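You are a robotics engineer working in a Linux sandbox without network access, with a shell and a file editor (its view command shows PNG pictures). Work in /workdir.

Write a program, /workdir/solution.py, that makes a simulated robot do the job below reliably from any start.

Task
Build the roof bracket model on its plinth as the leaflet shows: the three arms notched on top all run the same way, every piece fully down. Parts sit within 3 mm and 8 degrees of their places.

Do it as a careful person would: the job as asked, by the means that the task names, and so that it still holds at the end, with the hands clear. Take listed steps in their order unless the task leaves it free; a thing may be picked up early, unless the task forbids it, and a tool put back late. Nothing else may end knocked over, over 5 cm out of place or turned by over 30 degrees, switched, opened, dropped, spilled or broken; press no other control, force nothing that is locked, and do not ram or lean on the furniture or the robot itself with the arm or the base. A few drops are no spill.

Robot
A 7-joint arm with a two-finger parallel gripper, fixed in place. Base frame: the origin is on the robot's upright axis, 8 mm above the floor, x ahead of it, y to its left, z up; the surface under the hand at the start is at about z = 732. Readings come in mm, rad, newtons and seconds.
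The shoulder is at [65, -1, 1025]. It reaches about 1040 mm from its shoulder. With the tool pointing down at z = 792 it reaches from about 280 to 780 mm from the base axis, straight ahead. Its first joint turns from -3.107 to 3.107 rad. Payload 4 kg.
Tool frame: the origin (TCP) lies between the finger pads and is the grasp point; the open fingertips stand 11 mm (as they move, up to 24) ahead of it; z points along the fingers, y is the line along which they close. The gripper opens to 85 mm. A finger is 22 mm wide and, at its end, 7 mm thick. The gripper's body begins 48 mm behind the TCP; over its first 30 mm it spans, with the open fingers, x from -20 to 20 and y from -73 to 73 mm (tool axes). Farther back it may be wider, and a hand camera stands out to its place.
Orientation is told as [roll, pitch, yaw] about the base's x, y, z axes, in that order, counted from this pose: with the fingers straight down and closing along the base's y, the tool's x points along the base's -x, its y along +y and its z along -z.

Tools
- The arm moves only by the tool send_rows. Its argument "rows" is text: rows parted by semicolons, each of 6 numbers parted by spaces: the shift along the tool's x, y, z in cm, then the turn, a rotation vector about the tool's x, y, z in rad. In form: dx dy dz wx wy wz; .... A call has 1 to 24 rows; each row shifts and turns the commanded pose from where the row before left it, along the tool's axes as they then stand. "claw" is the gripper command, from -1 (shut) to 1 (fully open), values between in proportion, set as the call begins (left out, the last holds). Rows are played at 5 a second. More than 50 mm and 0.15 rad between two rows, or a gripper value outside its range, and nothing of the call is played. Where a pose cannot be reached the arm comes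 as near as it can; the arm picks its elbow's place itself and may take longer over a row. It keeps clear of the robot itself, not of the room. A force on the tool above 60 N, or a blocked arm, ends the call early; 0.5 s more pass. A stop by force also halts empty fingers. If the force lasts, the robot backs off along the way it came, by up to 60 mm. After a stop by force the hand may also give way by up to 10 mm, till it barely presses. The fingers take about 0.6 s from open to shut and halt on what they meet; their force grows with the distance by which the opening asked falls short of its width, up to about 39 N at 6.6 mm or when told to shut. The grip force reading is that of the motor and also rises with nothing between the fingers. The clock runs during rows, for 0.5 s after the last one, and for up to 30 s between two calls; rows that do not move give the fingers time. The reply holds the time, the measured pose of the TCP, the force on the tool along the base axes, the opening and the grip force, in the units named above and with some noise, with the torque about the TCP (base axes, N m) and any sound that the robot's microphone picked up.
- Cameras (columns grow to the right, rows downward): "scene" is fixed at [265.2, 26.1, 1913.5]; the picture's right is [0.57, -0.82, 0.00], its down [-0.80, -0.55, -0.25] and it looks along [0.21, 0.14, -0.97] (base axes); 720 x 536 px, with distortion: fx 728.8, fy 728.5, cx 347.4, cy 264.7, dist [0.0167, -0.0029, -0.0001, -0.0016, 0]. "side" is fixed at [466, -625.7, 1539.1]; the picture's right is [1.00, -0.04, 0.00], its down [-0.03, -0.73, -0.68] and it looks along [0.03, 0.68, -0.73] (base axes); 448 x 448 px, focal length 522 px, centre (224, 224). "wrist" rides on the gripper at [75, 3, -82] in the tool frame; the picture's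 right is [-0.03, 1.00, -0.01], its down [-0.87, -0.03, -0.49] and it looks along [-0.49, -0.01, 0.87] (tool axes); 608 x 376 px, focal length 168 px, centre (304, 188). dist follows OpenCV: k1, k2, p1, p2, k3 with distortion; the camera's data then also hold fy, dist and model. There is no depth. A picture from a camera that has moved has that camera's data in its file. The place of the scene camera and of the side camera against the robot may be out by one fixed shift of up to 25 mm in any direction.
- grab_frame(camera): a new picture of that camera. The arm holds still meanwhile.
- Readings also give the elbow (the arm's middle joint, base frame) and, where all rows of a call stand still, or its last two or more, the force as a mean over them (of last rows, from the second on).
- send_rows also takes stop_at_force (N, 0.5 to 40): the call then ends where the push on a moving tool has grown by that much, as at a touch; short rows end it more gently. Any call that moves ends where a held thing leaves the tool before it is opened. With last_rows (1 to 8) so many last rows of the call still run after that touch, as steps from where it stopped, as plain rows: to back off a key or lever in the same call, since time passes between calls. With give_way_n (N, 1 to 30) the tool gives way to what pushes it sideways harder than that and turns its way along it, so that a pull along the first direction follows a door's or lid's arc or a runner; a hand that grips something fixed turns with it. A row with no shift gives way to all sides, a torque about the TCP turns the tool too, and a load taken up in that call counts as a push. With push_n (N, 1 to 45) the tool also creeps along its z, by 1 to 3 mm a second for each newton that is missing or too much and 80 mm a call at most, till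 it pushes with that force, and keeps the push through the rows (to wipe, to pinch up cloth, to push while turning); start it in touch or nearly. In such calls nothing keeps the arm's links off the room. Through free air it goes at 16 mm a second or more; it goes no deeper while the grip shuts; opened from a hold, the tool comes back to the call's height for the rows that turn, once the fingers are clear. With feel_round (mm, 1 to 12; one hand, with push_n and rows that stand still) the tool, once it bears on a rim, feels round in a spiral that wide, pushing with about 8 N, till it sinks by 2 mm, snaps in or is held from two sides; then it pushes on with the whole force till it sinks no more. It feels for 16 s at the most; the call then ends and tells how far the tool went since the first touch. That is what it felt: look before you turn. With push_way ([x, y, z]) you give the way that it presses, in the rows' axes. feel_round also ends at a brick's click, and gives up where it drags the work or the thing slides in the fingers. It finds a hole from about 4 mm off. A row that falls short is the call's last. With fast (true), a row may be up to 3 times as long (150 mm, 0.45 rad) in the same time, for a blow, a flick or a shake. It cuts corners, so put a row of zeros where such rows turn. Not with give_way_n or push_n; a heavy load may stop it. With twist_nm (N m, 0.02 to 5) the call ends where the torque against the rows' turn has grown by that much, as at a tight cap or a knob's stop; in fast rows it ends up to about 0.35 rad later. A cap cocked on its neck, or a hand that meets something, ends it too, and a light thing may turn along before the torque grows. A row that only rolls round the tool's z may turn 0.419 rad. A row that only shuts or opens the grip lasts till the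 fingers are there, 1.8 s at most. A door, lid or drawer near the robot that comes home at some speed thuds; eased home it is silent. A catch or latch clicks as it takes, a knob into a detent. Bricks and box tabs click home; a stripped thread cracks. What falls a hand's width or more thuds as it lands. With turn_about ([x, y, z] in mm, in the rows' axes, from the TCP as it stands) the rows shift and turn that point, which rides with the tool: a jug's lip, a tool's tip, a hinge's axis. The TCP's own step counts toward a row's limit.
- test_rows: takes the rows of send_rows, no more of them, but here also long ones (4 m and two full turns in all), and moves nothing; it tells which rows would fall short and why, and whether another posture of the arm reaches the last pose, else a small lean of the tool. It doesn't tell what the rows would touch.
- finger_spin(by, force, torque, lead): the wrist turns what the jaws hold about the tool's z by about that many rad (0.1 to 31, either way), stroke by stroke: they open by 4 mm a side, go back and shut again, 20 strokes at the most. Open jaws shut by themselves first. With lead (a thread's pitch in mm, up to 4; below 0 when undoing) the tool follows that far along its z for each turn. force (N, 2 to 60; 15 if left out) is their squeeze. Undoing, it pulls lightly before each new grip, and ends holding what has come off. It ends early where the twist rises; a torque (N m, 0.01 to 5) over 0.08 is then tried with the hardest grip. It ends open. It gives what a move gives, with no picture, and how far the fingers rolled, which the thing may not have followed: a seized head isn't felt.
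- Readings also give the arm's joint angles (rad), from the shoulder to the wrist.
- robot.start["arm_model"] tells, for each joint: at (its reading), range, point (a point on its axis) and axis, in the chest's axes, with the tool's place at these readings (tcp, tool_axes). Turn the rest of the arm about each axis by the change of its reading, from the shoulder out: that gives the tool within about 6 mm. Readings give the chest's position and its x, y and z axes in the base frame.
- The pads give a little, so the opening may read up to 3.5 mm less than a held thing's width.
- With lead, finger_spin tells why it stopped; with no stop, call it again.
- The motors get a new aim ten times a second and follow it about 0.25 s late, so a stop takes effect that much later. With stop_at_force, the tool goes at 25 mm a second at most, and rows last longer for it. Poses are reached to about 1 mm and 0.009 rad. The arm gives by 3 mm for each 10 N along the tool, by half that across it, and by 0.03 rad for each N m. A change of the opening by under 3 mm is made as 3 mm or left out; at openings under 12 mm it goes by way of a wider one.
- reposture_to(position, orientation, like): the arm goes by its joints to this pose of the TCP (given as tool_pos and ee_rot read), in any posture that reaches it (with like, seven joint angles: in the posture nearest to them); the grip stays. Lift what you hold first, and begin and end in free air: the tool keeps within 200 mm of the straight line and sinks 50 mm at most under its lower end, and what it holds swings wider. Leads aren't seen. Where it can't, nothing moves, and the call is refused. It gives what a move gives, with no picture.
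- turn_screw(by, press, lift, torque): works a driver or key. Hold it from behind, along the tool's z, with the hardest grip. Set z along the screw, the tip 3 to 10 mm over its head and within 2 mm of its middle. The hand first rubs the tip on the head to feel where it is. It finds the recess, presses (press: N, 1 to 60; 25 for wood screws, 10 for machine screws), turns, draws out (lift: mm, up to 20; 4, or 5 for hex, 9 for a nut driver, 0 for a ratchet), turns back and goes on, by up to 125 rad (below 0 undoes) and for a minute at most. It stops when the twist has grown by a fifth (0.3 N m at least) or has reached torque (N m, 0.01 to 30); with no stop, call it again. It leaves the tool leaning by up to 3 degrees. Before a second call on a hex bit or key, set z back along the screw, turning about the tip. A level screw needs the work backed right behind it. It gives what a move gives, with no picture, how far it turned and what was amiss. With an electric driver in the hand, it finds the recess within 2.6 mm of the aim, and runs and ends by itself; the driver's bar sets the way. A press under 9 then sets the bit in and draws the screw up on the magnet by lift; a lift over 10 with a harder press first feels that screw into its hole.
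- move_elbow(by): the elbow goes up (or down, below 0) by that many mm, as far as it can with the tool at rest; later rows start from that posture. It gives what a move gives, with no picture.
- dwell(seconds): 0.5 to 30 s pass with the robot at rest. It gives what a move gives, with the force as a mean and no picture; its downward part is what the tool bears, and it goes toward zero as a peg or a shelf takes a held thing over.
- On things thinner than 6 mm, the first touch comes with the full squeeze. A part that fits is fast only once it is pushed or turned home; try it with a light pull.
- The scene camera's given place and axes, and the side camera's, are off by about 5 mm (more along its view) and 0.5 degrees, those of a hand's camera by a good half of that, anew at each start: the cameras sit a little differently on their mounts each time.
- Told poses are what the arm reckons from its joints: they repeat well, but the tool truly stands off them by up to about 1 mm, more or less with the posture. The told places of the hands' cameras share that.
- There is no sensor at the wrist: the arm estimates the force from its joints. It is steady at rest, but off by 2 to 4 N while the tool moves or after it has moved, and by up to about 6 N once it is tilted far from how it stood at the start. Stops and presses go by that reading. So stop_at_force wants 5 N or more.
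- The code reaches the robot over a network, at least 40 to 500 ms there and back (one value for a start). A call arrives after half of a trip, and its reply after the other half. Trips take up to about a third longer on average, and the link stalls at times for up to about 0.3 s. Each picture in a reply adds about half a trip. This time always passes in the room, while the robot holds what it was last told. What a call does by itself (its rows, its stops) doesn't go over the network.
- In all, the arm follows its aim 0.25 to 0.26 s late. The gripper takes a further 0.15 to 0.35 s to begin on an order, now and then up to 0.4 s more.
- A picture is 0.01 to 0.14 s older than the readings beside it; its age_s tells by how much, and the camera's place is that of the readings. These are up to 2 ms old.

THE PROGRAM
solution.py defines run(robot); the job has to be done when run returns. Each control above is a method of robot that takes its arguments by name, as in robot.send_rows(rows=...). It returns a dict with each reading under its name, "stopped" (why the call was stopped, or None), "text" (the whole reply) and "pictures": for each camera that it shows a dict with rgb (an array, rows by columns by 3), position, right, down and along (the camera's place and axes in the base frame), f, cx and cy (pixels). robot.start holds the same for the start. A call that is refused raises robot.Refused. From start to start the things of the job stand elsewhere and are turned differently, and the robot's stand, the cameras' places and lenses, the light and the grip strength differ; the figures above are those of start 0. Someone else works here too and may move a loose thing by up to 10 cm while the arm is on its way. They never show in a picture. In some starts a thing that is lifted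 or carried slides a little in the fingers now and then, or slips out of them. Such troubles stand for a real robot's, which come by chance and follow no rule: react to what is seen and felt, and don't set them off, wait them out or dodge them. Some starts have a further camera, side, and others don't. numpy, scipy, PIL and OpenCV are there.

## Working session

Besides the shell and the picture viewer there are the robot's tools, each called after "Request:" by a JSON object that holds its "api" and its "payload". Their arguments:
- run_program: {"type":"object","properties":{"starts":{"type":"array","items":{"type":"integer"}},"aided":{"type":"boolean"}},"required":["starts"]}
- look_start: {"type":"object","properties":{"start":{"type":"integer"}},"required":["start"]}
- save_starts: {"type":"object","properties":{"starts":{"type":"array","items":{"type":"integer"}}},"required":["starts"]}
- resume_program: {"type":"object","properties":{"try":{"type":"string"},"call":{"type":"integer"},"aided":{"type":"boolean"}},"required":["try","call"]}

Start 0 reads:
t: 0.0
tool_pos: [171.9, 426.8, 981.4]
ee_rot: [0.002, -0.002, 0.0]
wrist_force: [0.0, 0.0, 0.0]
wrist_torque: [0.0, 0.0, 0.0]
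grip_width: 85.3
grasp_force: 0.1
joint angles: [1.311, 0.372, -0.002, 1.613, 0.002, 1.157, 1.827]
elbow: [104.2, 146.1, 1416.9]
chest position: [0.2, -0.0, 1024.7]
chest axes: [[1.0, -0.0002, 0.0], [0.0002, 1.0, 0.0], [0.0, 0.0, 1.0]]
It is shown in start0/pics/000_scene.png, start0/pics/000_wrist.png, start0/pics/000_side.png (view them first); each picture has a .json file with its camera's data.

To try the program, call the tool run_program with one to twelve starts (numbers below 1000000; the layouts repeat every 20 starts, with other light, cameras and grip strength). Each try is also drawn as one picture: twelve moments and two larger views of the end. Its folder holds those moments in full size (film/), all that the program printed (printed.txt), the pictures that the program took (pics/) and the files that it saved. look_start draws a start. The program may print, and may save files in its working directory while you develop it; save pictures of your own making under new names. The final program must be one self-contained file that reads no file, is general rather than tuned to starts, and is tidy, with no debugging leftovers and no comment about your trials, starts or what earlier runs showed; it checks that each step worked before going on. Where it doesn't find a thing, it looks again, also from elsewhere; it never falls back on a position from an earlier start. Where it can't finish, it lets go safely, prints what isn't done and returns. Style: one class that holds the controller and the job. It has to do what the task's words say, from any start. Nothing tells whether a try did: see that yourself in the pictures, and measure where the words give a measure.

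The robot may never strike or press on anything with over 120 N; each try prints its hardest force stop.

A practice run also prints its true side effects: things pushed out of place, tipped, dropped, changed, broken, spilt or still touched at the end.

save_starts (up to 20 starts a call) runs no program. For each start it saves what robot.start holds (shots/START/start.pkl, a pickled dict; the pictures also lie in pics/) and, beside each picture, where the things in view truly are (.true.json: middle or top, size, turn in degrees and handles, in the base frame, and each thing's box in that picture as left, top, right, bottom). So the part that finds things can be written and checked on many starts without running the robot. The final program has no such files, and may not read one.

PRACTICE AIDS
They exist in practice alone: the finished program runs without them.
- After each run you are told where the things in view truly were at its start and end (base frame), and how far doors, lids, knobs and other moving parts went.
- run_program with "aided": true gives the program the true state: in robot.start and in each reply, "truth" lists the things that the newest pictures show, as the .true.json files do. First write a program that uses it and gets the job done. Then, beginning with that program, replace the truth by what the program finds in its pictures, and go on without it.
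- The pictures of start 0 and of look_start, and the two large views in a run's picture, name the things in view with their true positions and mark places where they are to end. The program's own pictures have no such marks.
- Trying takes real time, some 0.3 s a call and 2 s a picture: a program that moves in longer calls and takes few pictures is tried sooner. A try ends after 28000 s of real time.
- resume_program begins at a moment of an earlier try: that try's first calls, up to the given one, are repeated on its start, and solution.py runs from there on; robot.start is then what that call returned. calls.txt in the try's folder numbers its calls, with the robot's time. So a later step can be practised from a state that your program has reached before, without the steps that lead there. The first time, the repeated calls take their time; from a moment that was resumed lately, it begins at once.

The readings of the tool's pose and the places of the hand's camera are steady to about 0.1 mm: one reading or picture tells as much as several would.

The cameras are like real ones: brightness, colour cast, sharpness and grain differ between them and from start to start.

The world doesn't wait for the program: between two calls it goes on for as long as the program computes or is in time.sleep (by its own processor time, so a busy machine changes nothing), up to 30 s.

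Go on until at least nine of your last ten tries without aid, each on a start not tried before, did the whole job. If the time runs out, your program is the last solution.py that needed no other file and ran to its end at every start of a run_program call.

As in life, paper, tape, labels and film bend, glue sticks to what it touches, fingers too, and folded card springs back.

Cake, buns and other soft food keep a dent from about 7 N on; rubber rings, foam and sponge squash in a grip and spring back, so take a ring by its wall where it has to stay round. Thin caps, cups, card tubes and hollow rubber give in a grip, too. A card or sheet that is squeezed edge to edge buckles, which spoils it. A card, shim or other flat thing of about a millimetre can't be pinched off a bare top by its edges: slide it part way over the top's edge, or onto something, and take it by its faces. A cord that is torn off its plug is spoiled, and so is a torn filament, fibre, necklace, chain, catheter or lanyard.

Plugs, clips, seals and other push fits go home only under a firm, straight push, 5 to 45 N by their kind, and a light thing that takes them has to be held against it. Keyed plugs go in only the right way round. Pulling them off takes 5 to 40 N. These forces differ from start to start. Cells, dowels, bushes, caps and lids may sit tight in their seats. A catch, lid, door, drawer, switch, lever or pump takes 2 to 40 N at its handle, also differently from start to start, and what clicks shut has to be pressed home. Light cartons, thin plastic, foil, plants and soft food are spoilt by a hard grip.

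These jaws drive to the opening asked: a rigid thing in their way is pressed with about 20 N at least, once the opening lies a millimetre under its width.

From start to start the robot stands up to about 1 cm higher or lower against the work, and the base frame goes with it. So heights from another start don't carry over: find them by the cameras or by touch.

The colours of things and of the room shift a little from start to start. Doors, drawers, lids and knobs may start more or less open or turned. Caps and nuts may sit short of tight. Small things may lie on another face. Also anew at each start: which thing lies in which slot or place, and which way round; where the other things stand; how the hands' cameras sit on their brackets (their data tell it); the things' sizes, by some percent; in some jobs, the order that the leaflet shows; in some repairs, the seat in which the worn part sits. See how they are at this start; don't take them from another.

```bash
cd /workdir; ls -laR . | head -50; cat start0/pics/*.json; nproc; python3 -c "import cv2, scipy, numpy; print(cv2.__version__, scipy.__version__, numpy.__version__)"
```

```text
.:
total 16
drwxr-xr-x  4 agent agent 4096 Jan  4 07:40 .
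drwxr-xr-x 22 root  root  4096 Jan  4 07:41 ..
drwxr-xr-x  2 agent agent 4096 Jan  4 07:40 pics
drwxr-xr-x  3 agent agent 4096 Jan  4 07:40 start0

./pics:
total 8
drwxr-xr-x 2 agent agent 4096 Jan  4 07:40 .
drwxr-xr-x 4 agent agent 4096 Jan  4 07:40 ..

./start0:
total 12
drwxr-xr-x 3 agent agent 4096 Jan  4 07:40 .
drwxr-xr-x 4 agent agent 4096 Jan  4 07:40 ..
drwxr-xr-x 2 agent agent 4096 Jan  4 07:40 pics

./start0/pics:
total 1112
drwxr-xr-x 2 agent agent   4096 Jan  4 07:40 .
drwxr-xr-x 3 agent agent   4096 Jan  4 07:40 ..
-rw-r--r-- 1 agent agent    273 Jan  1  1970 000_scene.json
-rw-r--r-- 1 agent agent 470580 Jan  1  1970 000_scene.png
-rw-r--r-- 1 agent agent    197 Jan  1  1970 000_side.json
-rw-r--r-- 1 agent agent 321052 Jan  1  1970 000_side.png
-rw-r--r-- 1 agent agent    196 Jan  1  1970 000_wrist.json
-rw-r--r-- 1 agent agent 321954 Jan  1  1970 000_wrist.png
{"position": [265.2, 26.1, 1913.5], "right": [0.5682, -0.8229, 0.0], "down": [-0.7965, -0.55, -0.2513], "along": [0.2068, 0.1428, -0.9679], "f": 728.8, "cx": 347.4, "cy": 264.7, "fy": 728.5, "dist": [0.0167, -0.0029, -0.0001, -0.0016, 0], "model": "radial", "age_s": 0.021}{"position": [466.0, -625.7, 1539.1], "right": [0.9991, -0.0417, 0.0], "down": [-0.0305, -0.7306, -0.6821], "along": [0.0284, 0.6815, -0.7313], "f": 522.2, "cx": 224.0, "cy": 224.0, "age_s": 0.036}{"position": [96.1, 429.0, 1064.0], "right": [0.0273, 0.9996, 0.0068], "down": [0.8723, -0.0272, 0.4883], "along": [0.4882, -0.0074, -0.8727], "f": 167.6, "cx": 304.0, "cy": 188.0, "age_s": 0.034}2
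4.12.0 1.16.1 2.3.5
```

View /workdir/start0/pics/000_scene.png

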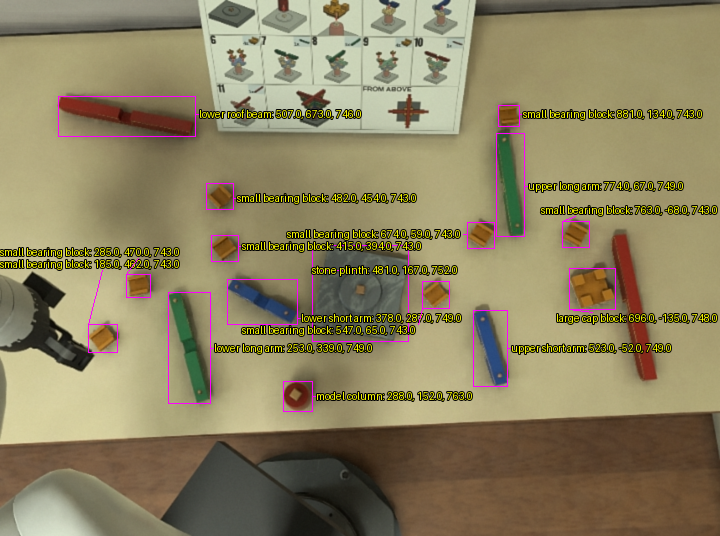

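View /workdir/start0/pics/000_wrist.png

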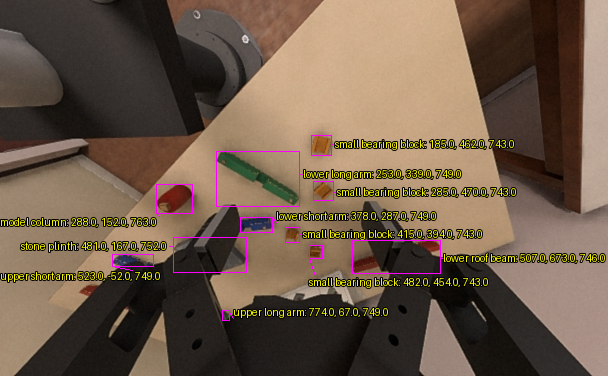

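View /workdir/start0/pics/000_side.png

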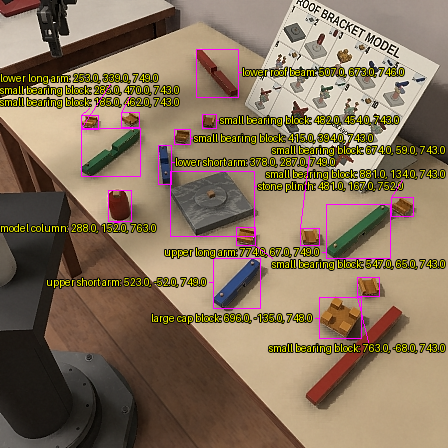

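Request:
{"api": "save_starts", "payload": {"starts": [0,1,2,3,4,5,6,7,8,9,10,11,12,13,14,15,16,17,18,19]}}

```text
shots/0: start.pkl, pics/000_scene.true.json, pics/000_wrist.true.json, pics/000_side.true.json
shots/1: start.pkl, pics/000_scene.true.json, pics/000_wrist.true.json, pics/000_side.true.json
shots/2: start.pkl, pics/000_scene.true.json, pics/000_wrist.true.json, pics/000_side.true.json
shots/3: start.pkl, pics/000_scene.true.json, pics/000_wrist.true.json, pics/000_side.true.json
shots/4: start.pkl, pics/000_scene.true.json, pics/000_wrist.true.json, pics/000_side.true.json
shots/5: start.pkl, pics/000_scene.true.json, pics/000_wrist.true.json, pics/000_side.true.json
shots/6: start.pkl, pics/000_scene.true.json, pics/000_wrist.true.json, pics/000_side.true.json
shots/7: start.pkl, pics/000_scene.true.json, pics/000_wrist.true.json, pics/000_side.true.json
shots/8: start.pkl, pics/000_scene.true.json, pics/000_wrist.true.json, pics/000_side.true.json
shots/9: start.pkl, pics/000_scene.true.json, pics/000_wrist.true.json, pics/000_side.true.json
shots/10: start.pkl, pics/000_scene.true.json, pics/000_wrist.true.json, pics/000_side.true.json
shots/11: start.pkl, pics/000_scene.true.json, pics/000_wrist.true.json, pics/000_side.true.json
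shots/12: start.pkl, pics/000_scene.true.json, pics/000_wrist.true.json, pics/000_side.true.json
shots/13: start.pkl, pics/000_scene.true.json, pics/000_wrist.true.json, pics/000_side.true.json
shots/14: start.pkl, pics/000_scene.true.json, pics/000_wrist.true.json, pics/000_side.true.json
shots/15: start.pkl, pics/000_scene.true.json, pics/000_wrist.true.json, pics/000_side.true.json
shots/16: start.pkl, pics/000_scene.true.json, pics/000_wrist.true.json, pics/000_side.true.json
shots/17: start.pkl, pics/000_scene.true.json, pics/000_wrist.true.json, pics/000_side.true.json
shots/18: start.pkl, pics/000_scene.true.json, pics/000_wrist.true.json, pics/000_side.true.json
shots/19: start.pkl, pics/000_scene.true.json, pics/000_wrist.true.json, pics/000_side.true.json
```

```bash
cd /workdir; ls -R shots | head -40; cat shots/0/pics/*scene*.true.json
```

```text
shots:
0
1
10
11
12
13
14
15
16
17
18
19
2
3
4
5
6
7
8
9

shots/0:
pics
start.pkl

shots/0/pics:
000_scene.json
000_scene.png
000_scene.true.json
000_side.json
000_side.png
000_side.true.json
000_wrist.json
000_wrist.png
000_wrist.true.json

shots/1:
pics
start.pkl
{"time_s": 0.0, "things": [{"name": "stone plinth", "centre": [481.0, 167.0, 752.0], "size": [133.0, 133.0, 40.0], "yaw": -66.0, "tilt": 0, "foot_top_z": [732.0, 772.0], "box": [312, 245, 408, 341]}, {"name": "model column", "centre": [288.0, 152.0, 763.0], "size": [42.0, 42.0, 62.0], "yaw": -90.0, "tilt": 0, "foot_top_z": [733.0, 794.0], "box": [283, 381, 312, 411]}, {"name": "large cap block", "centre": [696.0, -135.0, 748.0], "size": [51.0, 51.0, 30.0], "yaw": -39.0, "tilt": 0, "foot_top_z": [732.0, 763.0], "box": [569, 268, 615, 309]}, {"name": "lower short arm", "centre": [378.0, 287.0, 749.0], "size": [118.0, 19.0, 33.0], "yaw": -83.0, "tilt": 0,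 "foot_top_z": [732.0, 766.0], "box": [227, 279, 297, 324]}, {"name": "upper short arm", "centre": [523.0, -52.0, 749.0], "size": [118.0, 19.0, 33.0], "yaw": 49.0, "tilt": 0, "foot_top_z": [732.0, 766.0], "box": [473, 310, 507, 386]}, {"name": "small bearing block", "centre": [185.0, 462.0, 743.0], "size": [30.0, 30.0, 21.0], "yaw": 165.0, "tilt": 0, "foot_top_z": [732.0, 753.0], "box": [88, 324, 117, 352]}, {"name": "small bearing block", "centre": [285.0, 470.0, 743.0], "size": [30.0, 30.0, 21.0], "yaw": -44.0, "tilt": 0, "foot_top_z": [732.0, 753.0], "box": [126, 274, 150, 297]}, {"name": "small bearing block", "centre": [415.0, 394.0, 743.0], "size": [30.0, 30.0, 21.0], "yaw": 163.0, "tilt": 0, "foot_top_z": [732.0, 753.0], "box": [211, 235, 238, 261]}, {"name": "small bearing block", "centre": [482.0, 454.0, 743.0], "size": [30.0, 30.0, 21.0], "yaw": -100.0, "tilt": 0, "foot_top_z": [732.0, 753.0], "box": [206, 183, 233, 209]}, {"name": "lower long arm", "centre": [253.0, 339.0, 749.0], "size": [178.0, 19.0, 33.0], "yaw": -127.0, "tilt": 0, "foot_top_z": [732.0, 766.0], "box": [168, 292, 210, 403]}, {"name": "upper long arm", "centre": [774.0, 67.0, 749.0], "size": [178.0, 19.0, 33.0], "yaw": -140.0, "tilt": 0, "foot_top_z": [732.0, 766.0], "box": [496, 133, 524, 236]}, {"name": "small bearing block", "centre": [881.0, 134.0, 743.0], "size": [30.0, 30.0, 21.0], "yaw": 130.0, "tilt": 0, "foot_top_z": [732.0, 753.0], "box": [498, 105, 519, 126]}, {"name": "small bearing block", "centre": [547.0, 65.0, 743.0], "size": [30.0, 30.0, 21.0], "yaw": -18.0, "tilt": 0, "foot_top_z": [732.0, 753.0], "box": [422, 281, 449, 308]}, {"name": "small bearing block", "centre": [674.0, 59.0, 743.0], "size": [30.0, 30.0, 21.0], "yaw": -89.0, "tilt": 0, "foot_top_z": [732.0, 753.0], "box":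 [467, 222, 494, 248]}, {"name": "small bearing block", "centre": [763.0, -68.0, 743.0], "size": [30.0, 30.0, 21.0], "yaw": -86.0, "tilt": 0, "foot_top_z": [732.0, 753.0], "box": [562, 221, 589, 247]}, {"name": "lower roof beam", "centre": [507.0, 673.0, 746.0], "size": [235.0, 19.0, 27.0], "yaw": 113.0, "tilt": 0, "foot_top_z": [732.0, 759.0], "box": [58, 96, 195, 136]}]}
```

```bash
cd /workdir; cat > show.py <<'E'
import pickle, json, numpy as np
d=pickle.load(open('shots/0/start.pkl','rb'))
for k,v in d.items():
    if k=='pictures':
        for c,p in v.items():
            print(c,{a:(b if a!='rgb' else b.shape) for a,b in p.items()})
    else: print(k,repr(v))
for s in range(20):
    d=pickle.load(open(f'shots/{s}/start.pkl','rb'))
    print(s,d['tool_pos'],d['ee_rot'],[(c,p['rgb'].shape,p['f'],p['position']) for c,p in d['pictures'].items()])
E
python3 show.py; cat shots/0/pics/*side*.true.json; cat shots/0/pics/*wrist*.true.json
```

```text
stopped None
text 't: 0.0\ntool_pos: [171.9, 426.8, 981.4]\nee_rot: [0.002, -0.002, 0.0]\nwrist_force: [0.0, 0.0, 0.0]\nwrist_torque: [0.0, 0.0, 0.0]\ngrip_width: 85.3\ngrasp_force: 0.1\njoint angles: [1.311, 0.372, -0.002, 1.613, 0.002, 1.157, 1.827]\nelbow: [104.2, 146.1, 1416.9]\nchest position: [0.2, -0.0, 1024.7]\nchest axes: [[1.0, -0.0002, 0.0], [0.0002, 1.0, 0.0], [0.0, 0.0, 1.0]]'
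t 0.0
tool_pos [171.9, 426.8, 981.4]
ee_rot [0.002, -0.002, 0.0]
wrist_force [0.0, 0.0, 0.0]
wrist_torque [0.0, 0.0, 0.0]
grip_width 85.3
grasp_force 0.1
joint angles [1.311, 0.372, -0.002, 1.613, 0.002, 1.157, 1.827]
elbow [104.2, 146.1, 1416.9]
chest position [0.2, -0.0, 1024.7]
chest axes [[1.0, -0.0002, 0.0], [0.0002, 1.0, 0.0], [0.0, 0.0, 1.0]]
scene {'position': array([ 265.2,   26.1, 1913.5]), 'right': array([ 0.5682, -0.8229,  0.    ]), 'down': array([-0.7965, -0.55  , -0.2513]), 'along': array([ 0.2068,  0.1428, -0.9679]), 'f': 728.8, 'cx': 347.4, 'cy': 264.7, 'fy': 728.5, 'dist': array([ 0.0167, -0.0029, -0.0001, -0.0016,  0.    ]), 'model': 'radial', 'age_s': 0.021, 'rgb': (536, 720, 3)}
wrist {'position': array([  96.1,  429. , 1064. ]), 'right': array([0.0273, 0.9996, 0.0068]), 'down': array([ 0.8723, -0.0272,  0.4883]), 'along': array([ 0.4882, -0.0074, -0.8727]), 'f': 167.6, 'cx': 304.0, 'cy': 188.0, 'age_s': 0.034, 'rgb': (376, 608, 3)}
side {'position': array([ 466. , -625.7, 1539.1]), 'right': array([ 0.9991, -0.0417,  0.    ]), 'down': array([-0.0305, -0.7306, -0.6821]), 'along': array([ 0.0284,  0.6815, -0.7313]), 'f': 522.2, 'cx': 224.0, 'cy': 224.0, 'age_s': 0.036, 'rgb': (448, 448, 3)}
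arm_model {'at': [1.31127, 0.37106, -0.00209, 1.61216, 0.00192, 1.15663, 1.82788], 'range': [[-3.05433, 3.05433], [-2.19911, 2.19911], [-3.05433, 3.05433], [0.03491, 2.53073], [-3.05433, 3.05433], [-2.04204, 2.04204], [-3.05433, 3.05433]], 'point': [[60.0, 0.0, -128.4], [65.2, -1.4, 0.0], [90.9, 70.7, 196.1], [104.4, 146.1, 392.1], [146.8, 332.4, 308.6], [171.3, 426.3, 266.1], [171.4, 426.6, 98.7]], 'axis': [[0.0, 0.0, 1.0], [-0.9665, 0.2567, 0.0], [-0.0931, -0.3505, -0.9319], [-0.967, 0.2548, 0.0007], [-0.2332, -0.886, 0.4008], [-0.9672, 0.2541, -0.001], [-0.0014, -0.0015, 1.0]], 'slides': [False, False, False, False, False, False, False], 'tcp': [171.6, 426.8, -43.4], 'tool_axes': [[-1.0, -0.0001, -0.0014], [-0.0001, 1.0, 0.0015], [0.0014, 0.0015, -1.0]]}
0 [171.9, 426.8, 981.4] [0.002, -0.002, 0.0] [('scene', (536, 720, 3), 728.8, array([ 265.2,   26.1, 1913.5])), ('wrist', (376, 608, 3), 167.6, array([  96.1,  429. , 1064. ])), ('side', (448, 448, 3), 522.2, array([ 466. , -625.7, 1539.1]))]
1 [479.0, -62.1, 1092.6] [0.002, -0.002, -0.002] [('scene', (536, 720, 3), 565.7, array([ 755.9, -283.8, 1890.1])), ('wrist', (376, 608, 3), 163.0, array([ 398.9,  -64.1, 1175.6])), ('side', (448, 448, 3), 607.1, array([ -88.6, -707.4, 2057.3]))]
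2 [527.0, -132.8, 1007.2] [0.0, 0.0, 0.0] [('scene', (536, 720, 3), 721.5, array([ 630.2,  159.4, 2253.5])), ('wrist', (376, 608, 3), 197.3, array([ 443. , -129.4, 1093.2])), ('side', (448, 448, 3), 457.9, array([ 193.4,  592.9, 1675.5]))]
3 [432.1, 156.6, 1035.9] [0.0, 0.0, 0.0] [('scene', (536, 720, 3), 721.5, array([ 356.6, -225.2, 1870.4])), ('wrist', (376, 608, 3), 178.5, array([ 354.1,  158.7, 1121.3])), ('side', (448, 448, 3), 615.4, array([-275. ,  816.3, 1583.9]))]
4 [165.5, 429.4, 1012.0] [0.002, 0.0, 0.0] [('scene', (536, 720, 3), 689.4, array([ 257. , -111.1, 1957.7])), ('wrist', (376, 608, 3), 164.2, array([  83.3,  426.4, 1095. ])), ('side', (448, 448, 3), 583.0, array([ 434.1, -697.3, 2065.8]))]
5 [128.7, 441.2, 994.0] [0.0, 0.0, -0.002] [('scene', (536, 720, 3), 556.5, array([ 289.7,   -4.5, 1788.4])), ('wrist', (376, 608, 3), 169.8, array([  51.8,  445.6, 1078.4])), ('side', (448, 448, 3), 615.4, array([-742.5,  632.3, 1701.1]))]
6 [341.0, 308.4, 1030.3] [0.0, 0.0, 0.0] [('scene', (536, 720, 3), 619.1, array([ 212.7,  -15.6, 1943.4])), ('wrist', (376, 608, 3), 176.2, array([ 256.8,  307.4, 1113.6])), ('side', (448, 448, 3), 615.4, array([-504.2,  709.9, 1818. ]))]
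7 [237.0, 348.5, 1001.8] [0.0, 0.0, 0.0] [('scene', (536, 720, 3), 721.5, array([ 334.7, -257. , 2149.6])), ('wrist', (376, 608, 3), 192.2, array([ 157.7,  350.5, 1085. ])), ('side', (448, 448, 3), 474.2, array([ 524.2, -521.9, 1561.4]))]
8 [225.4, 408.6, 1011.9] [0.0, 0.0, 0.0] [('scene', (536, 720, 3), 736.0, array([  77. ,  165.8, 2237.8])), ('wrist', (376, 608, 3), 200.9, array([ 145.4,  411.3, 1096.5])), ('side', (448, 448, 3), 477.5, array([ 263.9, -341.5, 1648.2]))]
9 [507.1, -111.2, 1033.7] [0.0, 0.0, -0.002] [('scene', (536, 720, 3), 577.4, array([ 548.8,   22.5, 1981.9])), ('wrist', (376, 608, 3), 177.2, array([ 429.6, -110.9, 1117.9])), ('side', (448, 448, 3), 521.0, array([  64.9, 1003. , 1863.9]))]
10 [37.2, 452.7, 1065.8] [0.0, 0.0, 0.0] [('scene', (536, 720, 3), 572.7, array([ 357.5,   81.6, 1904.8])), ('wrist', (376, 608, 3), 202.6, array([ -41.6,  451.7, 1150.6])), ('side', (448, 448, 3), 451.2, array([ 518.5, -520.7, 1466.2]))]
11 [455.2, 65.6, 1068.6] [0.002, 0.0, 0.0] [('scene', (536, 720, 3), 681.8, array([ 452.2,  523.6, 1895.9])), ('wrist', (376, 608, 3), 192.8, array([ 373.2,   60.3, 1150.1])), ('side', (448, 448, 3), 426.1, array([-390. ,  525.8, 1423.6]))]
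12 [393.3, 238.6, 1103.0] [0.0, 0.0, 0.0] [('scene', (536, 720, 3), 750.8, array([  48.4, -220.3, 2241. ])), ('wrist', (376, 608, 3), 193.1, array([ 316.5,  239.6, 1184.7])), ('side', (448, 448, 3), 362.7, array([ 202.1, -530.7, 1704.5]))]
13 [411.5, -219.6, 1099.8] [0.0, 0.0, 0.004] [('scene', (536, 720, 3), 625.3, array([ 313.1,   77.7, 1899.7])), ('wrist', (376, 608, 3), 177.8, array([ 331.7, -221.3, 1184.1])), ('side', (448, 448, 3), 541.0, array([ 116.5,  802.8, 1987.2]))]
14 [514.2, 248.0, 1004.0] [0.002, -0.002, 0.0] [('scene', (536, 720, 3), 538.1, array([ 800.9,  327.9, 1820.9])), ('wrist', (376, 608, 3), 173.1, array([ 432. ,  250.1, 1085.2])), ('side', (448, 448, 3), 401.5, array([-396.9,  475.8, 1414.8]))]
15 [40.3, 457.9, 1050.2] [0.002, -0.002, 0.002] [('scene', (536, 720, 3), 647.3, array([ 392.9,   25.7, 1924.4])), ('wrist', (376, 608, 3), 181.7, array([ -39. ,  452.4, 1131.1])), ('side', (448, 448, 3), 413.6, array([ 731.2, -439.9, 1612.8]))]
16 [212.2, 391.5, 1028.6] [0.0, 0.002, 0.0] [('scene', (536, 720, 3), 481.3, array([ 374.7,   99.4, 1875.7])), ('wrist', (376, 608, 3), 161.0, array([ 137.6,  388.3, 1109.4])), ('side', (448, 448, 3), 405.7, array([ 456.8, -521.8, 1444.3]))]
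17 [29.9, 451.1, 999.0] [0.0, 0.0, 0.0] [('scene', (536, 720, 3), 570.4, array([ 347.1,  154.4, 1813.5])), ('wrist', (376, 608, 3), 185.4, array([ -50.7,  445.3, 1084.7])), ('side', (448, 448, 3), 463.8, array([ 806.3, -160.9, 1547.9]))]
18 [141.2, 438.5, 1022.8] [0.002, -0.002, -0.002] [('scene', (536, 720, 3), 660.4, array([ 329.6,  192.4, 1868.7])), ('wrist', (376, 608, 3), 160.3, array([  61.2,  437.1, 1108.5])), ('side', (448, 448, 3), 592.4, array([ 240.1, -479.9, 1891.9]))]
19 [347.0, 243.4, 1029.9] [0.0, 0.0, 0.0] [('scene', (536, 720, 3), 728.7, array([ 271.2, -147.1, 2225.1])), ('wrist', (376, 608, 3), 160.5, array([ 269.3,  237.4, 1114.4])), ('side', (448, 448, 3), 531.6, array([-299.6,  674.3, 1592.2]))]
{"time_s": 0.0, "things": [{"name": "stone plinth", "centre": [481.0, 167.0, 752.0], "size": [133.0, 133.0, 40.0], "yaw": -66.0, "tilt": 0, "foot_top_z": [732.0, 772.0], "box": [170, 171, 254, 236]}, {"name": "model column", "centre": [288.0, 152.0, 763.0], "size": [42.0, 42.0, 62.0], "yaw": -90.0, "tilt": 0, "foot_top_z": [733.0, 794.0], "box": [108, 190, 131, 221]}, {"name": "large cap block", "centre": [696.0, -135.0, 748.0], "size": [51.0, 51.0, 30.0], "yaw": -39.0, "tilt": 0, "foot_top_z": [732.0, 763.0], "box": [319, 297, 361, 338]}, {"name": "lower short arm", "centre": [378.0, 287.0, 749.0], "size": [118.0, 19.0, 33.0], "yaw": -83.0, "tilt": 0, "foot_top_z": [732.0, 766.0], "box": [158, 145, 171, 184]}, {"name": "upper short arm", "centre": [523.0, -52.0, 749.0], "size": [118.0, 19.0, 33.0], "yaw": 49.0, "tilt": 0, "foot_top_z": [732.0, 766.0], "box": [213, 258, 260, 308]}, {"name": "small bearing block", "centre": [185.0, 462.0, 743.0], "size": [30.0, 30.0, 21.0], "yaw": 165.0, "tilt": 0, "foot_top_z": [732.0, 753.0], "box": [81, 115, 98, 129]}, {"name":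 "small bearing block", "centre": [285.0, 470.0, 743.0], "size": [30.0, 30.0, 21.0], "yaw": -44.0, "tilt": 0, "foot_top_z": [732.0, 753.0], "box": [121, 112, 139, 127]}, {"name": "small bearing block", "centre": [415.0, 394.0, 743.0], "size": [30.0, 30.0, 21.0], "yaw": 163.0, "tilt": 0, "foot_top_z": [732.0, 753.0], "box": [174, 129, 190, 144]}, {"name": "small bearing block", "centre": [482.0, 454.0, 743.0], "size": [30.0, 30.0, 21.0], "yaw": -100.0, "tilt": 0, "foot_top_z": [732.0, 753.0], "box": [202, 114, 216, 128]}, {"name": "lower long arm", "centre": [253.0, 339.0, 749.0], "size": [178.0, 19.0, 33.0], "yaw": -127.0, "tilt": 0, "foot_top_z": [732.0, 766.0], "box": [81, 128, 140, 176]}, {"name": "upper long arm", "centre": [774.0, 67.0, 749.0], "size": [178.0, 19.0, 33.0], "yaw": -140.0, "tilt": 0, "foot_top_z": [732.0, 766.0], "box": [326, 204, 390, 258]}, {"name": "small bearing block", "centre": [881.0, 134.0, 743.0], "size": [30.0, 30.0, 21.0], "yaw": 130.0, "tilt": 0, "foot_top_z": [732.0, 753.0], "box": [391, 197, 413, 216]}, {"name": "small bearing block", "centre": [547.0, 65.0, 743.0], "size": [30.0, 30.0, 21.0], "yaw": -18.0, "tilt": 0, "foot_top_z": [732.0, 753.0], "box": [236, 227, 255, 245]}, {"name": "small bearing block", "centre": [674.0, 59.0, 743.0], "size": [30.0, 30.0, 21.0], "yaw": -89.0, "tilt": 0, "foot_top_z": [732.0, 753.0], "box": [300, 228, 319, 245]}, {"name": "small bearing block", "centre": [763.0, -68.0, 743.0], "size": [30.0, 30.0, 21.0], "yaw": -86.0, "tilt": 0, "foot_top_z": [732.0, 753.0], "box": [357, 277, 379, 296]}, {"name": "lower roof beam", "centre": [507.0, 673.0, 746.0], "size": [235.0, 19.0, 27.0], "yaw": 113.0, "tilt": 0, "foot_top_z": [732.0, 759.0], "box": [196, 49, 238, 97]}]}{"time_s": 0.0, "things": [{"name": "stone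 plinth", "centre": [481.0, 167.0, 752.0], "size": [133.0, 133.0, 40.0], "yaw": -66.0, "tilt": 0, "foot_top_z": [732.0, 772.0], "box": [173, 237, 246, 272]}, {"name": "model column", "centre": [288.0, 152.0, 763.0], "size": [42.0, 42.0, 62.0], "yaw": -90.0, "tilt": 0, "foot_top_z": [733.0, 794.0], "box": [156, 184, 192, 213]}, {"name": "large cap block", "centre": [696.0, -135.0, 748.0], "size": [51.0, 51.0, 30.0], "yaw": -39.0, "tilt": 0, "foot_top_z": [732.0, 763.0]}, {"name": "lower short arm", "centre": [378.0, 287.0, 749.0], "size": [118.0, 19.0, 33.0], "yaw": -83.0, "tilt": 0, "foot_top_z": [732.0, 766.0], "box": [240, 217, 272, 232]}, {"name": "upper short arm", "centre": [523.0, -52.0, 749.0], "size": [118.0, 19.0, 33.0], "yaw": 49.0, "tilt": 0, "foot_top_z": [732.0, 766.0], "box": [112, 254, 153, 266]}, {"name": "small bearing block", "centre": [185.0, 462.0, 743.0], "size": [30.0, 30.0, 21.0], "yaw": 165.0, "tilt": 0, "foot_top_z": [732.0, 753.0], "box": [311, 135, 331, 155]}, {"name": "small bearing block", "centre": [285.0, 470.0, 743.0], "size": [30.0, 30.0, 21.0], "yaw": -44.0, "tilt": 0, "foot_top_z": [732.0, 753.0], "box": [313, 181, 333, 200]}, {"name": "small bearing block", "centre": [415.0, 394.0, 743.0], "size": [30.0, 30.0, 21.0], "yaw": 163.0, "tilt": 0, "foot_top_z": [732.0, 753.0], "box": [285, 227, 299, 242]}, {"name": "small bearing block", "centre": [482.0, 454.0, 743.0], "size": [30.0, 30.0, 21.0], "yaw": -100.0, "tilt": 0, "foot_top_z": [732.0, 753.0], "box": [309, 245, 322, 258]}, {"name": "lower long arm", "centre": [253.0, 339.0, 749.0], "size": [178.0, 19.0, 33.0], "yaw": -127.0, "tilt": 0, "foot_top_z": [732.0, 766.0], "box": [216, 151, 299, 206]}, {"name": "upper long arm", "centre": [774.0, 67.0, 749.0], "size": [178.0, 19.0, 33.0], "yaw":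 -140.0, "tilt": 0, "foot_top_z": [732.0, 766.0], "box": [222, 310, 229, 320]}, {"name": "small bearing block", "centre": [881.0, 134.0, 743.0], "size": [30.0, 30.0, 21.0], "yaw": 130.0, "tilt": 0, "foot_top_z": [732.0, 753.0]}, {"name": "small bearing block", "centre": [547.0, 65.0, 743.0], "size": [30.0, 30.0, 21.0], "yaw": -18.0, "tilt": 0, "foot_top_z": [732.0, 753.0]}, {"name": "small bearing block", "centre": [674.0, 59.0, 743.0], "size": [30.0, 30.0, 21.0], "yaw": -89.0, "tilt": 0, "foot_top_z": [732.0, 753.0]}, {"name": "small bearing block", "centre": [763.0, -68.0, 743.0], "size": [30.0, 30.0, 21.0], "yaw": -86.0, "tilt": 0, "foot_top_z": [732.0, 753.0]}, {"name": "lower roof beam", "centre": [507.0, 673.0, 746.0], "size": [235.0, 19.0, 27.0], "yaw": 113.0, "tilt": 0, "foot_top_z": [732.0, 759.0], "box": [352, 240, 440, 273]}]}
```

```bash
cd /workdir; mkdir -p v; cat > mont.py <<'E'
import cv2, numpy as np
for k in range(0,20,4):
    ims=[cv2.imread(f'shots/{s}/pics/000_scene.png') for s in range(k,k+4)]
    cv2.imwrite(f'v/scene{k}.png',np.vstack([np.hstack(ims[:2]),np.hstack(ims[2:])]))
ims=[cv2.imread(f'shots/{s}/pics/000_side.png') for s in range(12)]
cv2.imwrite('v/side.png',np.vstack([np.hstack(ims[i:i+4]) for i in (0,4,8)]))
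E
python3 mont.py
```

```text
(no output)
```

View /workdir/v/scene0.png

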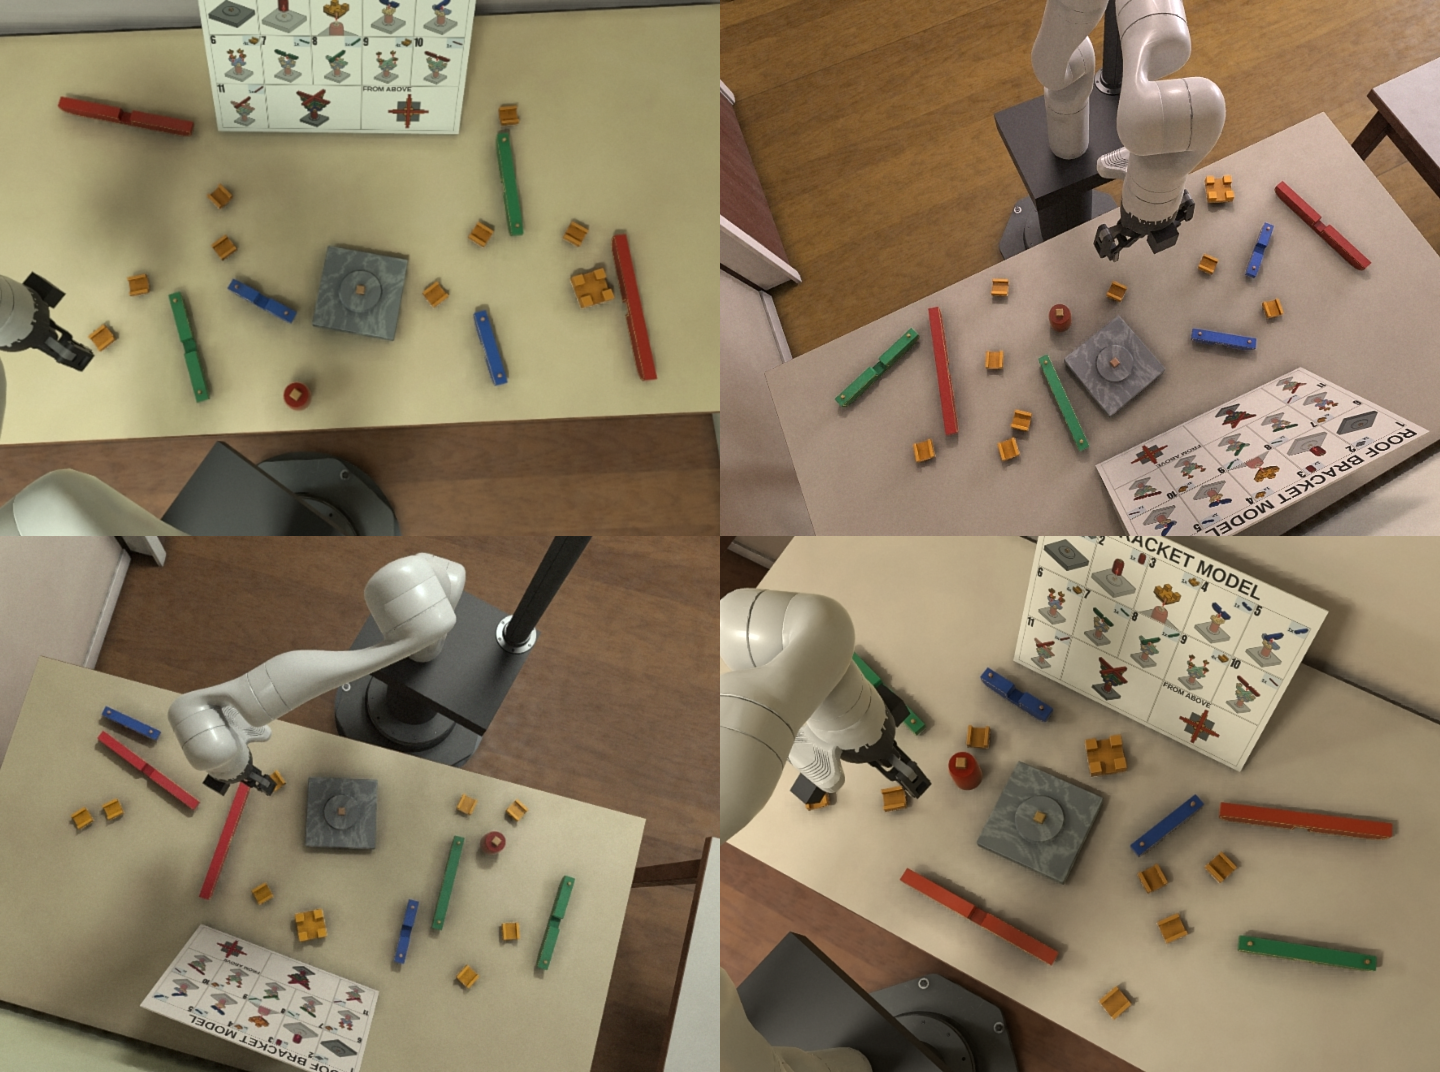

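```bash
cd /workdir; cat > show2.py <<'E'
import json,glob,numpy as np
for s in range(20):
    th={}
    for f in glob.glob(f'shots/{s}/pics/*.true.json'):
        for t in json.load(open(f))['things']:
            th[(t['name'],tuple(t['centre']))]=t
    seen=set();o=[]
    for k,t in th.items():
        if t['name'] not in seen and not t['name'].startswith('upper'):
            seen.add(t['name']);o.append(f"{[int(x) for x in t['size']]}")
    r=[np.hypot(t['centre'][0]-60,t['centre'][1]) for t in th.values()]
    p=[t for t in th.values() if 'plinth' in t['name']][0]
    print(s,len(th),' '.join(o),int(min(r)),int(max(r)),p['centre'][:2],p['yaw'],p['foot_top_z'],set(t['tilt'] for t in th.values()))
print(set(k[0] for k in th))
E
python3 show2.py
python3 -c "
import cv2
im=cv2.imread('shots/3/pics/000_scene.png')[0:240,280:620]
cv2.imwrite('v/leaf.png',cv2.resize(im,None,fx=4,fy=4,interpolation=cv2.INTER_CUBIC))"
```

```text
0 16 [133, 133, 40] [42, 42, 62] [51, 51, 30] [118, 19, 33] [30, 30, 21] [178, 19, 33] [235, 19, 27] 274 831 [481.0, 167.0] -66.0 [732.0, 772.0] {0}
1 16 [143, 143, 43] [45, 45, 66] [55, 55, 33] [127, 20, 36] [33, 33, 22] [192, 20, 36] [253, 20, 29] 360 737 [579.0, -137.0] 104.0 [747.0, 790.0] {0}
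2 16 [146, 146, 44] [46, 46, 68] [56, 56, 33] [129, 21, 36] [33, 33, 23] [196, 21, 36] [258, 21, 29] 369 817 [474.0, 36.0] 118.0 [735.0, 779.0] {0}
3 16 [151, 151, 45] [47, 47, 70] [58, 58, 34] [133, 22, 38] [34, 34, 24] [202, 22, 38] [267, 22, 30] 307 710 [541.0, 26.0] -165.0 [749.0, 794.0] {0}
4 16 [133, 133, 40] [42, 42, 62] [51, 51, 30] [118, 19, 33] [30, 30, 21] [178, 19, 33] [235, 19, 27] 286 645 [419.0, 259.0] -61.0 [738.0, 778.0] {0}
5 16 [140, 140, 42] [44, 44, 65] [54, 54, 32] [124, 20, 35] [32, 32, 22] [187, 20, 35] [247, 20, 28] 327 799 [325.0, 445.0] -40.0 [742.0, 783.0] {0}
6 16 [143, 143, 43] [45, 45, 67] [55, 55, 33] [127, 20, 36] [33, 33, 23] [192, 20, 36] [254, 20, 29] 343 781 [420.0, 359.0] 27.0 [749.0, 792.0] {0}
7 16 [148, 148, 45] [47, 47, 69] [57, 57, 34] [132, 21, 37] [34, 34, 23] [199, 21, 37] [263, 21, 30] 293 771 [591.0, 250.0] -45.0 [741.0, 785.0] {0}
8 16 [132, 132, 40] [42, 42, 61] [51, 51, 30] [117, 19, 33] [30, 30, 21] [177, 19, 33] [234, 19, 26] 316 757 [382.0, 365.0] -68.0 [741.0, 780.0] {0}
9 16 [138, 138, 41] [43, 43, 64] [53, 53, 31] [122, 20, 34] [31, 31, 22] [185, 20, 34] [244, 20, 28] 273 756 [429.0, -96.0] 152.0 [733.0, 774.0] {0}
10 16 [146, 146, 44] [46, 46, 68] [57, 57, 33] [130, 21, 37] [33, 33, 23] [197, 21, 37] [260, 21, 29] 328 763 [364.0, 399.0] -129.0 [736.0, 780.0] {0}
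11 16 [142, 142, 43] [45, 45, 66] [55, 55, 33] [126, 20, 36] [33, 33, 22] [191, 20, 36] [252, 20, 28] 355 698 [530.0, 271.0] -53.0 [737.0, 779.0] {0}
12 16 [150, 150, 45] [47, 47, 70] [58, 58, 34] [133, 22, 38] [34, 34, 24] [202, 22, 38] [267, 22, 30] 228 768 [545.0, 251.0] 149.0 [747.0, 792.0] {0}
13 16 [143, 143, 43] [45, 45, 66] [55, 55, 33] [127, 20, 36] [33, 33, 22] [192, 20, 36] [254, 20, 29] 364 772 [593.0, 23.0] 173.0 [745.0, 788.0] {0}
14 16 [139, 139, 42] [44, 44, 65] [54, 54, 32] [123, 20, 35] [32, 32, 22] [187, 20, 35] [247, 20, 28] 325 814 [548.0, 208.0] 129.0 [744.0, 786.0] {0}
15 16 [142, 142, 43] [45, 45, 66] [55, 55, 33] [126, 20, 36] [33, 33, 22] [191, 20, 36] [252, 20, 28] 488 806 [493.0, 431.0] 54.0 [742.0, 785.0] {0}
16 16 [151, 151, 45] [47, 47, 70] [58, 58, 34] [133, 22, 38] [34, 34, 24] [202, 22, 38] [267, 22, 30] 428 805 [504.0, 264.0] -145.0 [730.0, 776.0] {0}
17 16 [130, 130, 39] [41, 41, 61] [50, 50, 30] [116, 19, 33] [30, 30, 21] [175, 19, 33] [231, 19, 26] 430 822 [452.0, 415.0] 151.0 [740.0, 779.0] {0}
18 16 [134, 134, 40] [42, 42, 62] [52, 52, 31] [119, 19, 34] [31, 31, 21] [180, 19, 34] [238, 19, 27] 412 848 [487.0, 320.0] 137.0 [747.0, 788.0] {0}
19 16 [146, 146, 44] [46, 46, 68] [56, 56, 33] [129, 21, 36] [33, 33, 23] [196, 21, 36] [258, 21, 29] 295 811 [466.0, 287.0] 21.0 [740.0, 783.0] {0}
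{'upper short arm', 'model column', 'lower roof beam', 'lower long arm', 'large cap block', 'small bearing block', 'upper long arm', 'stone plinth', 'lower short arm'}
```

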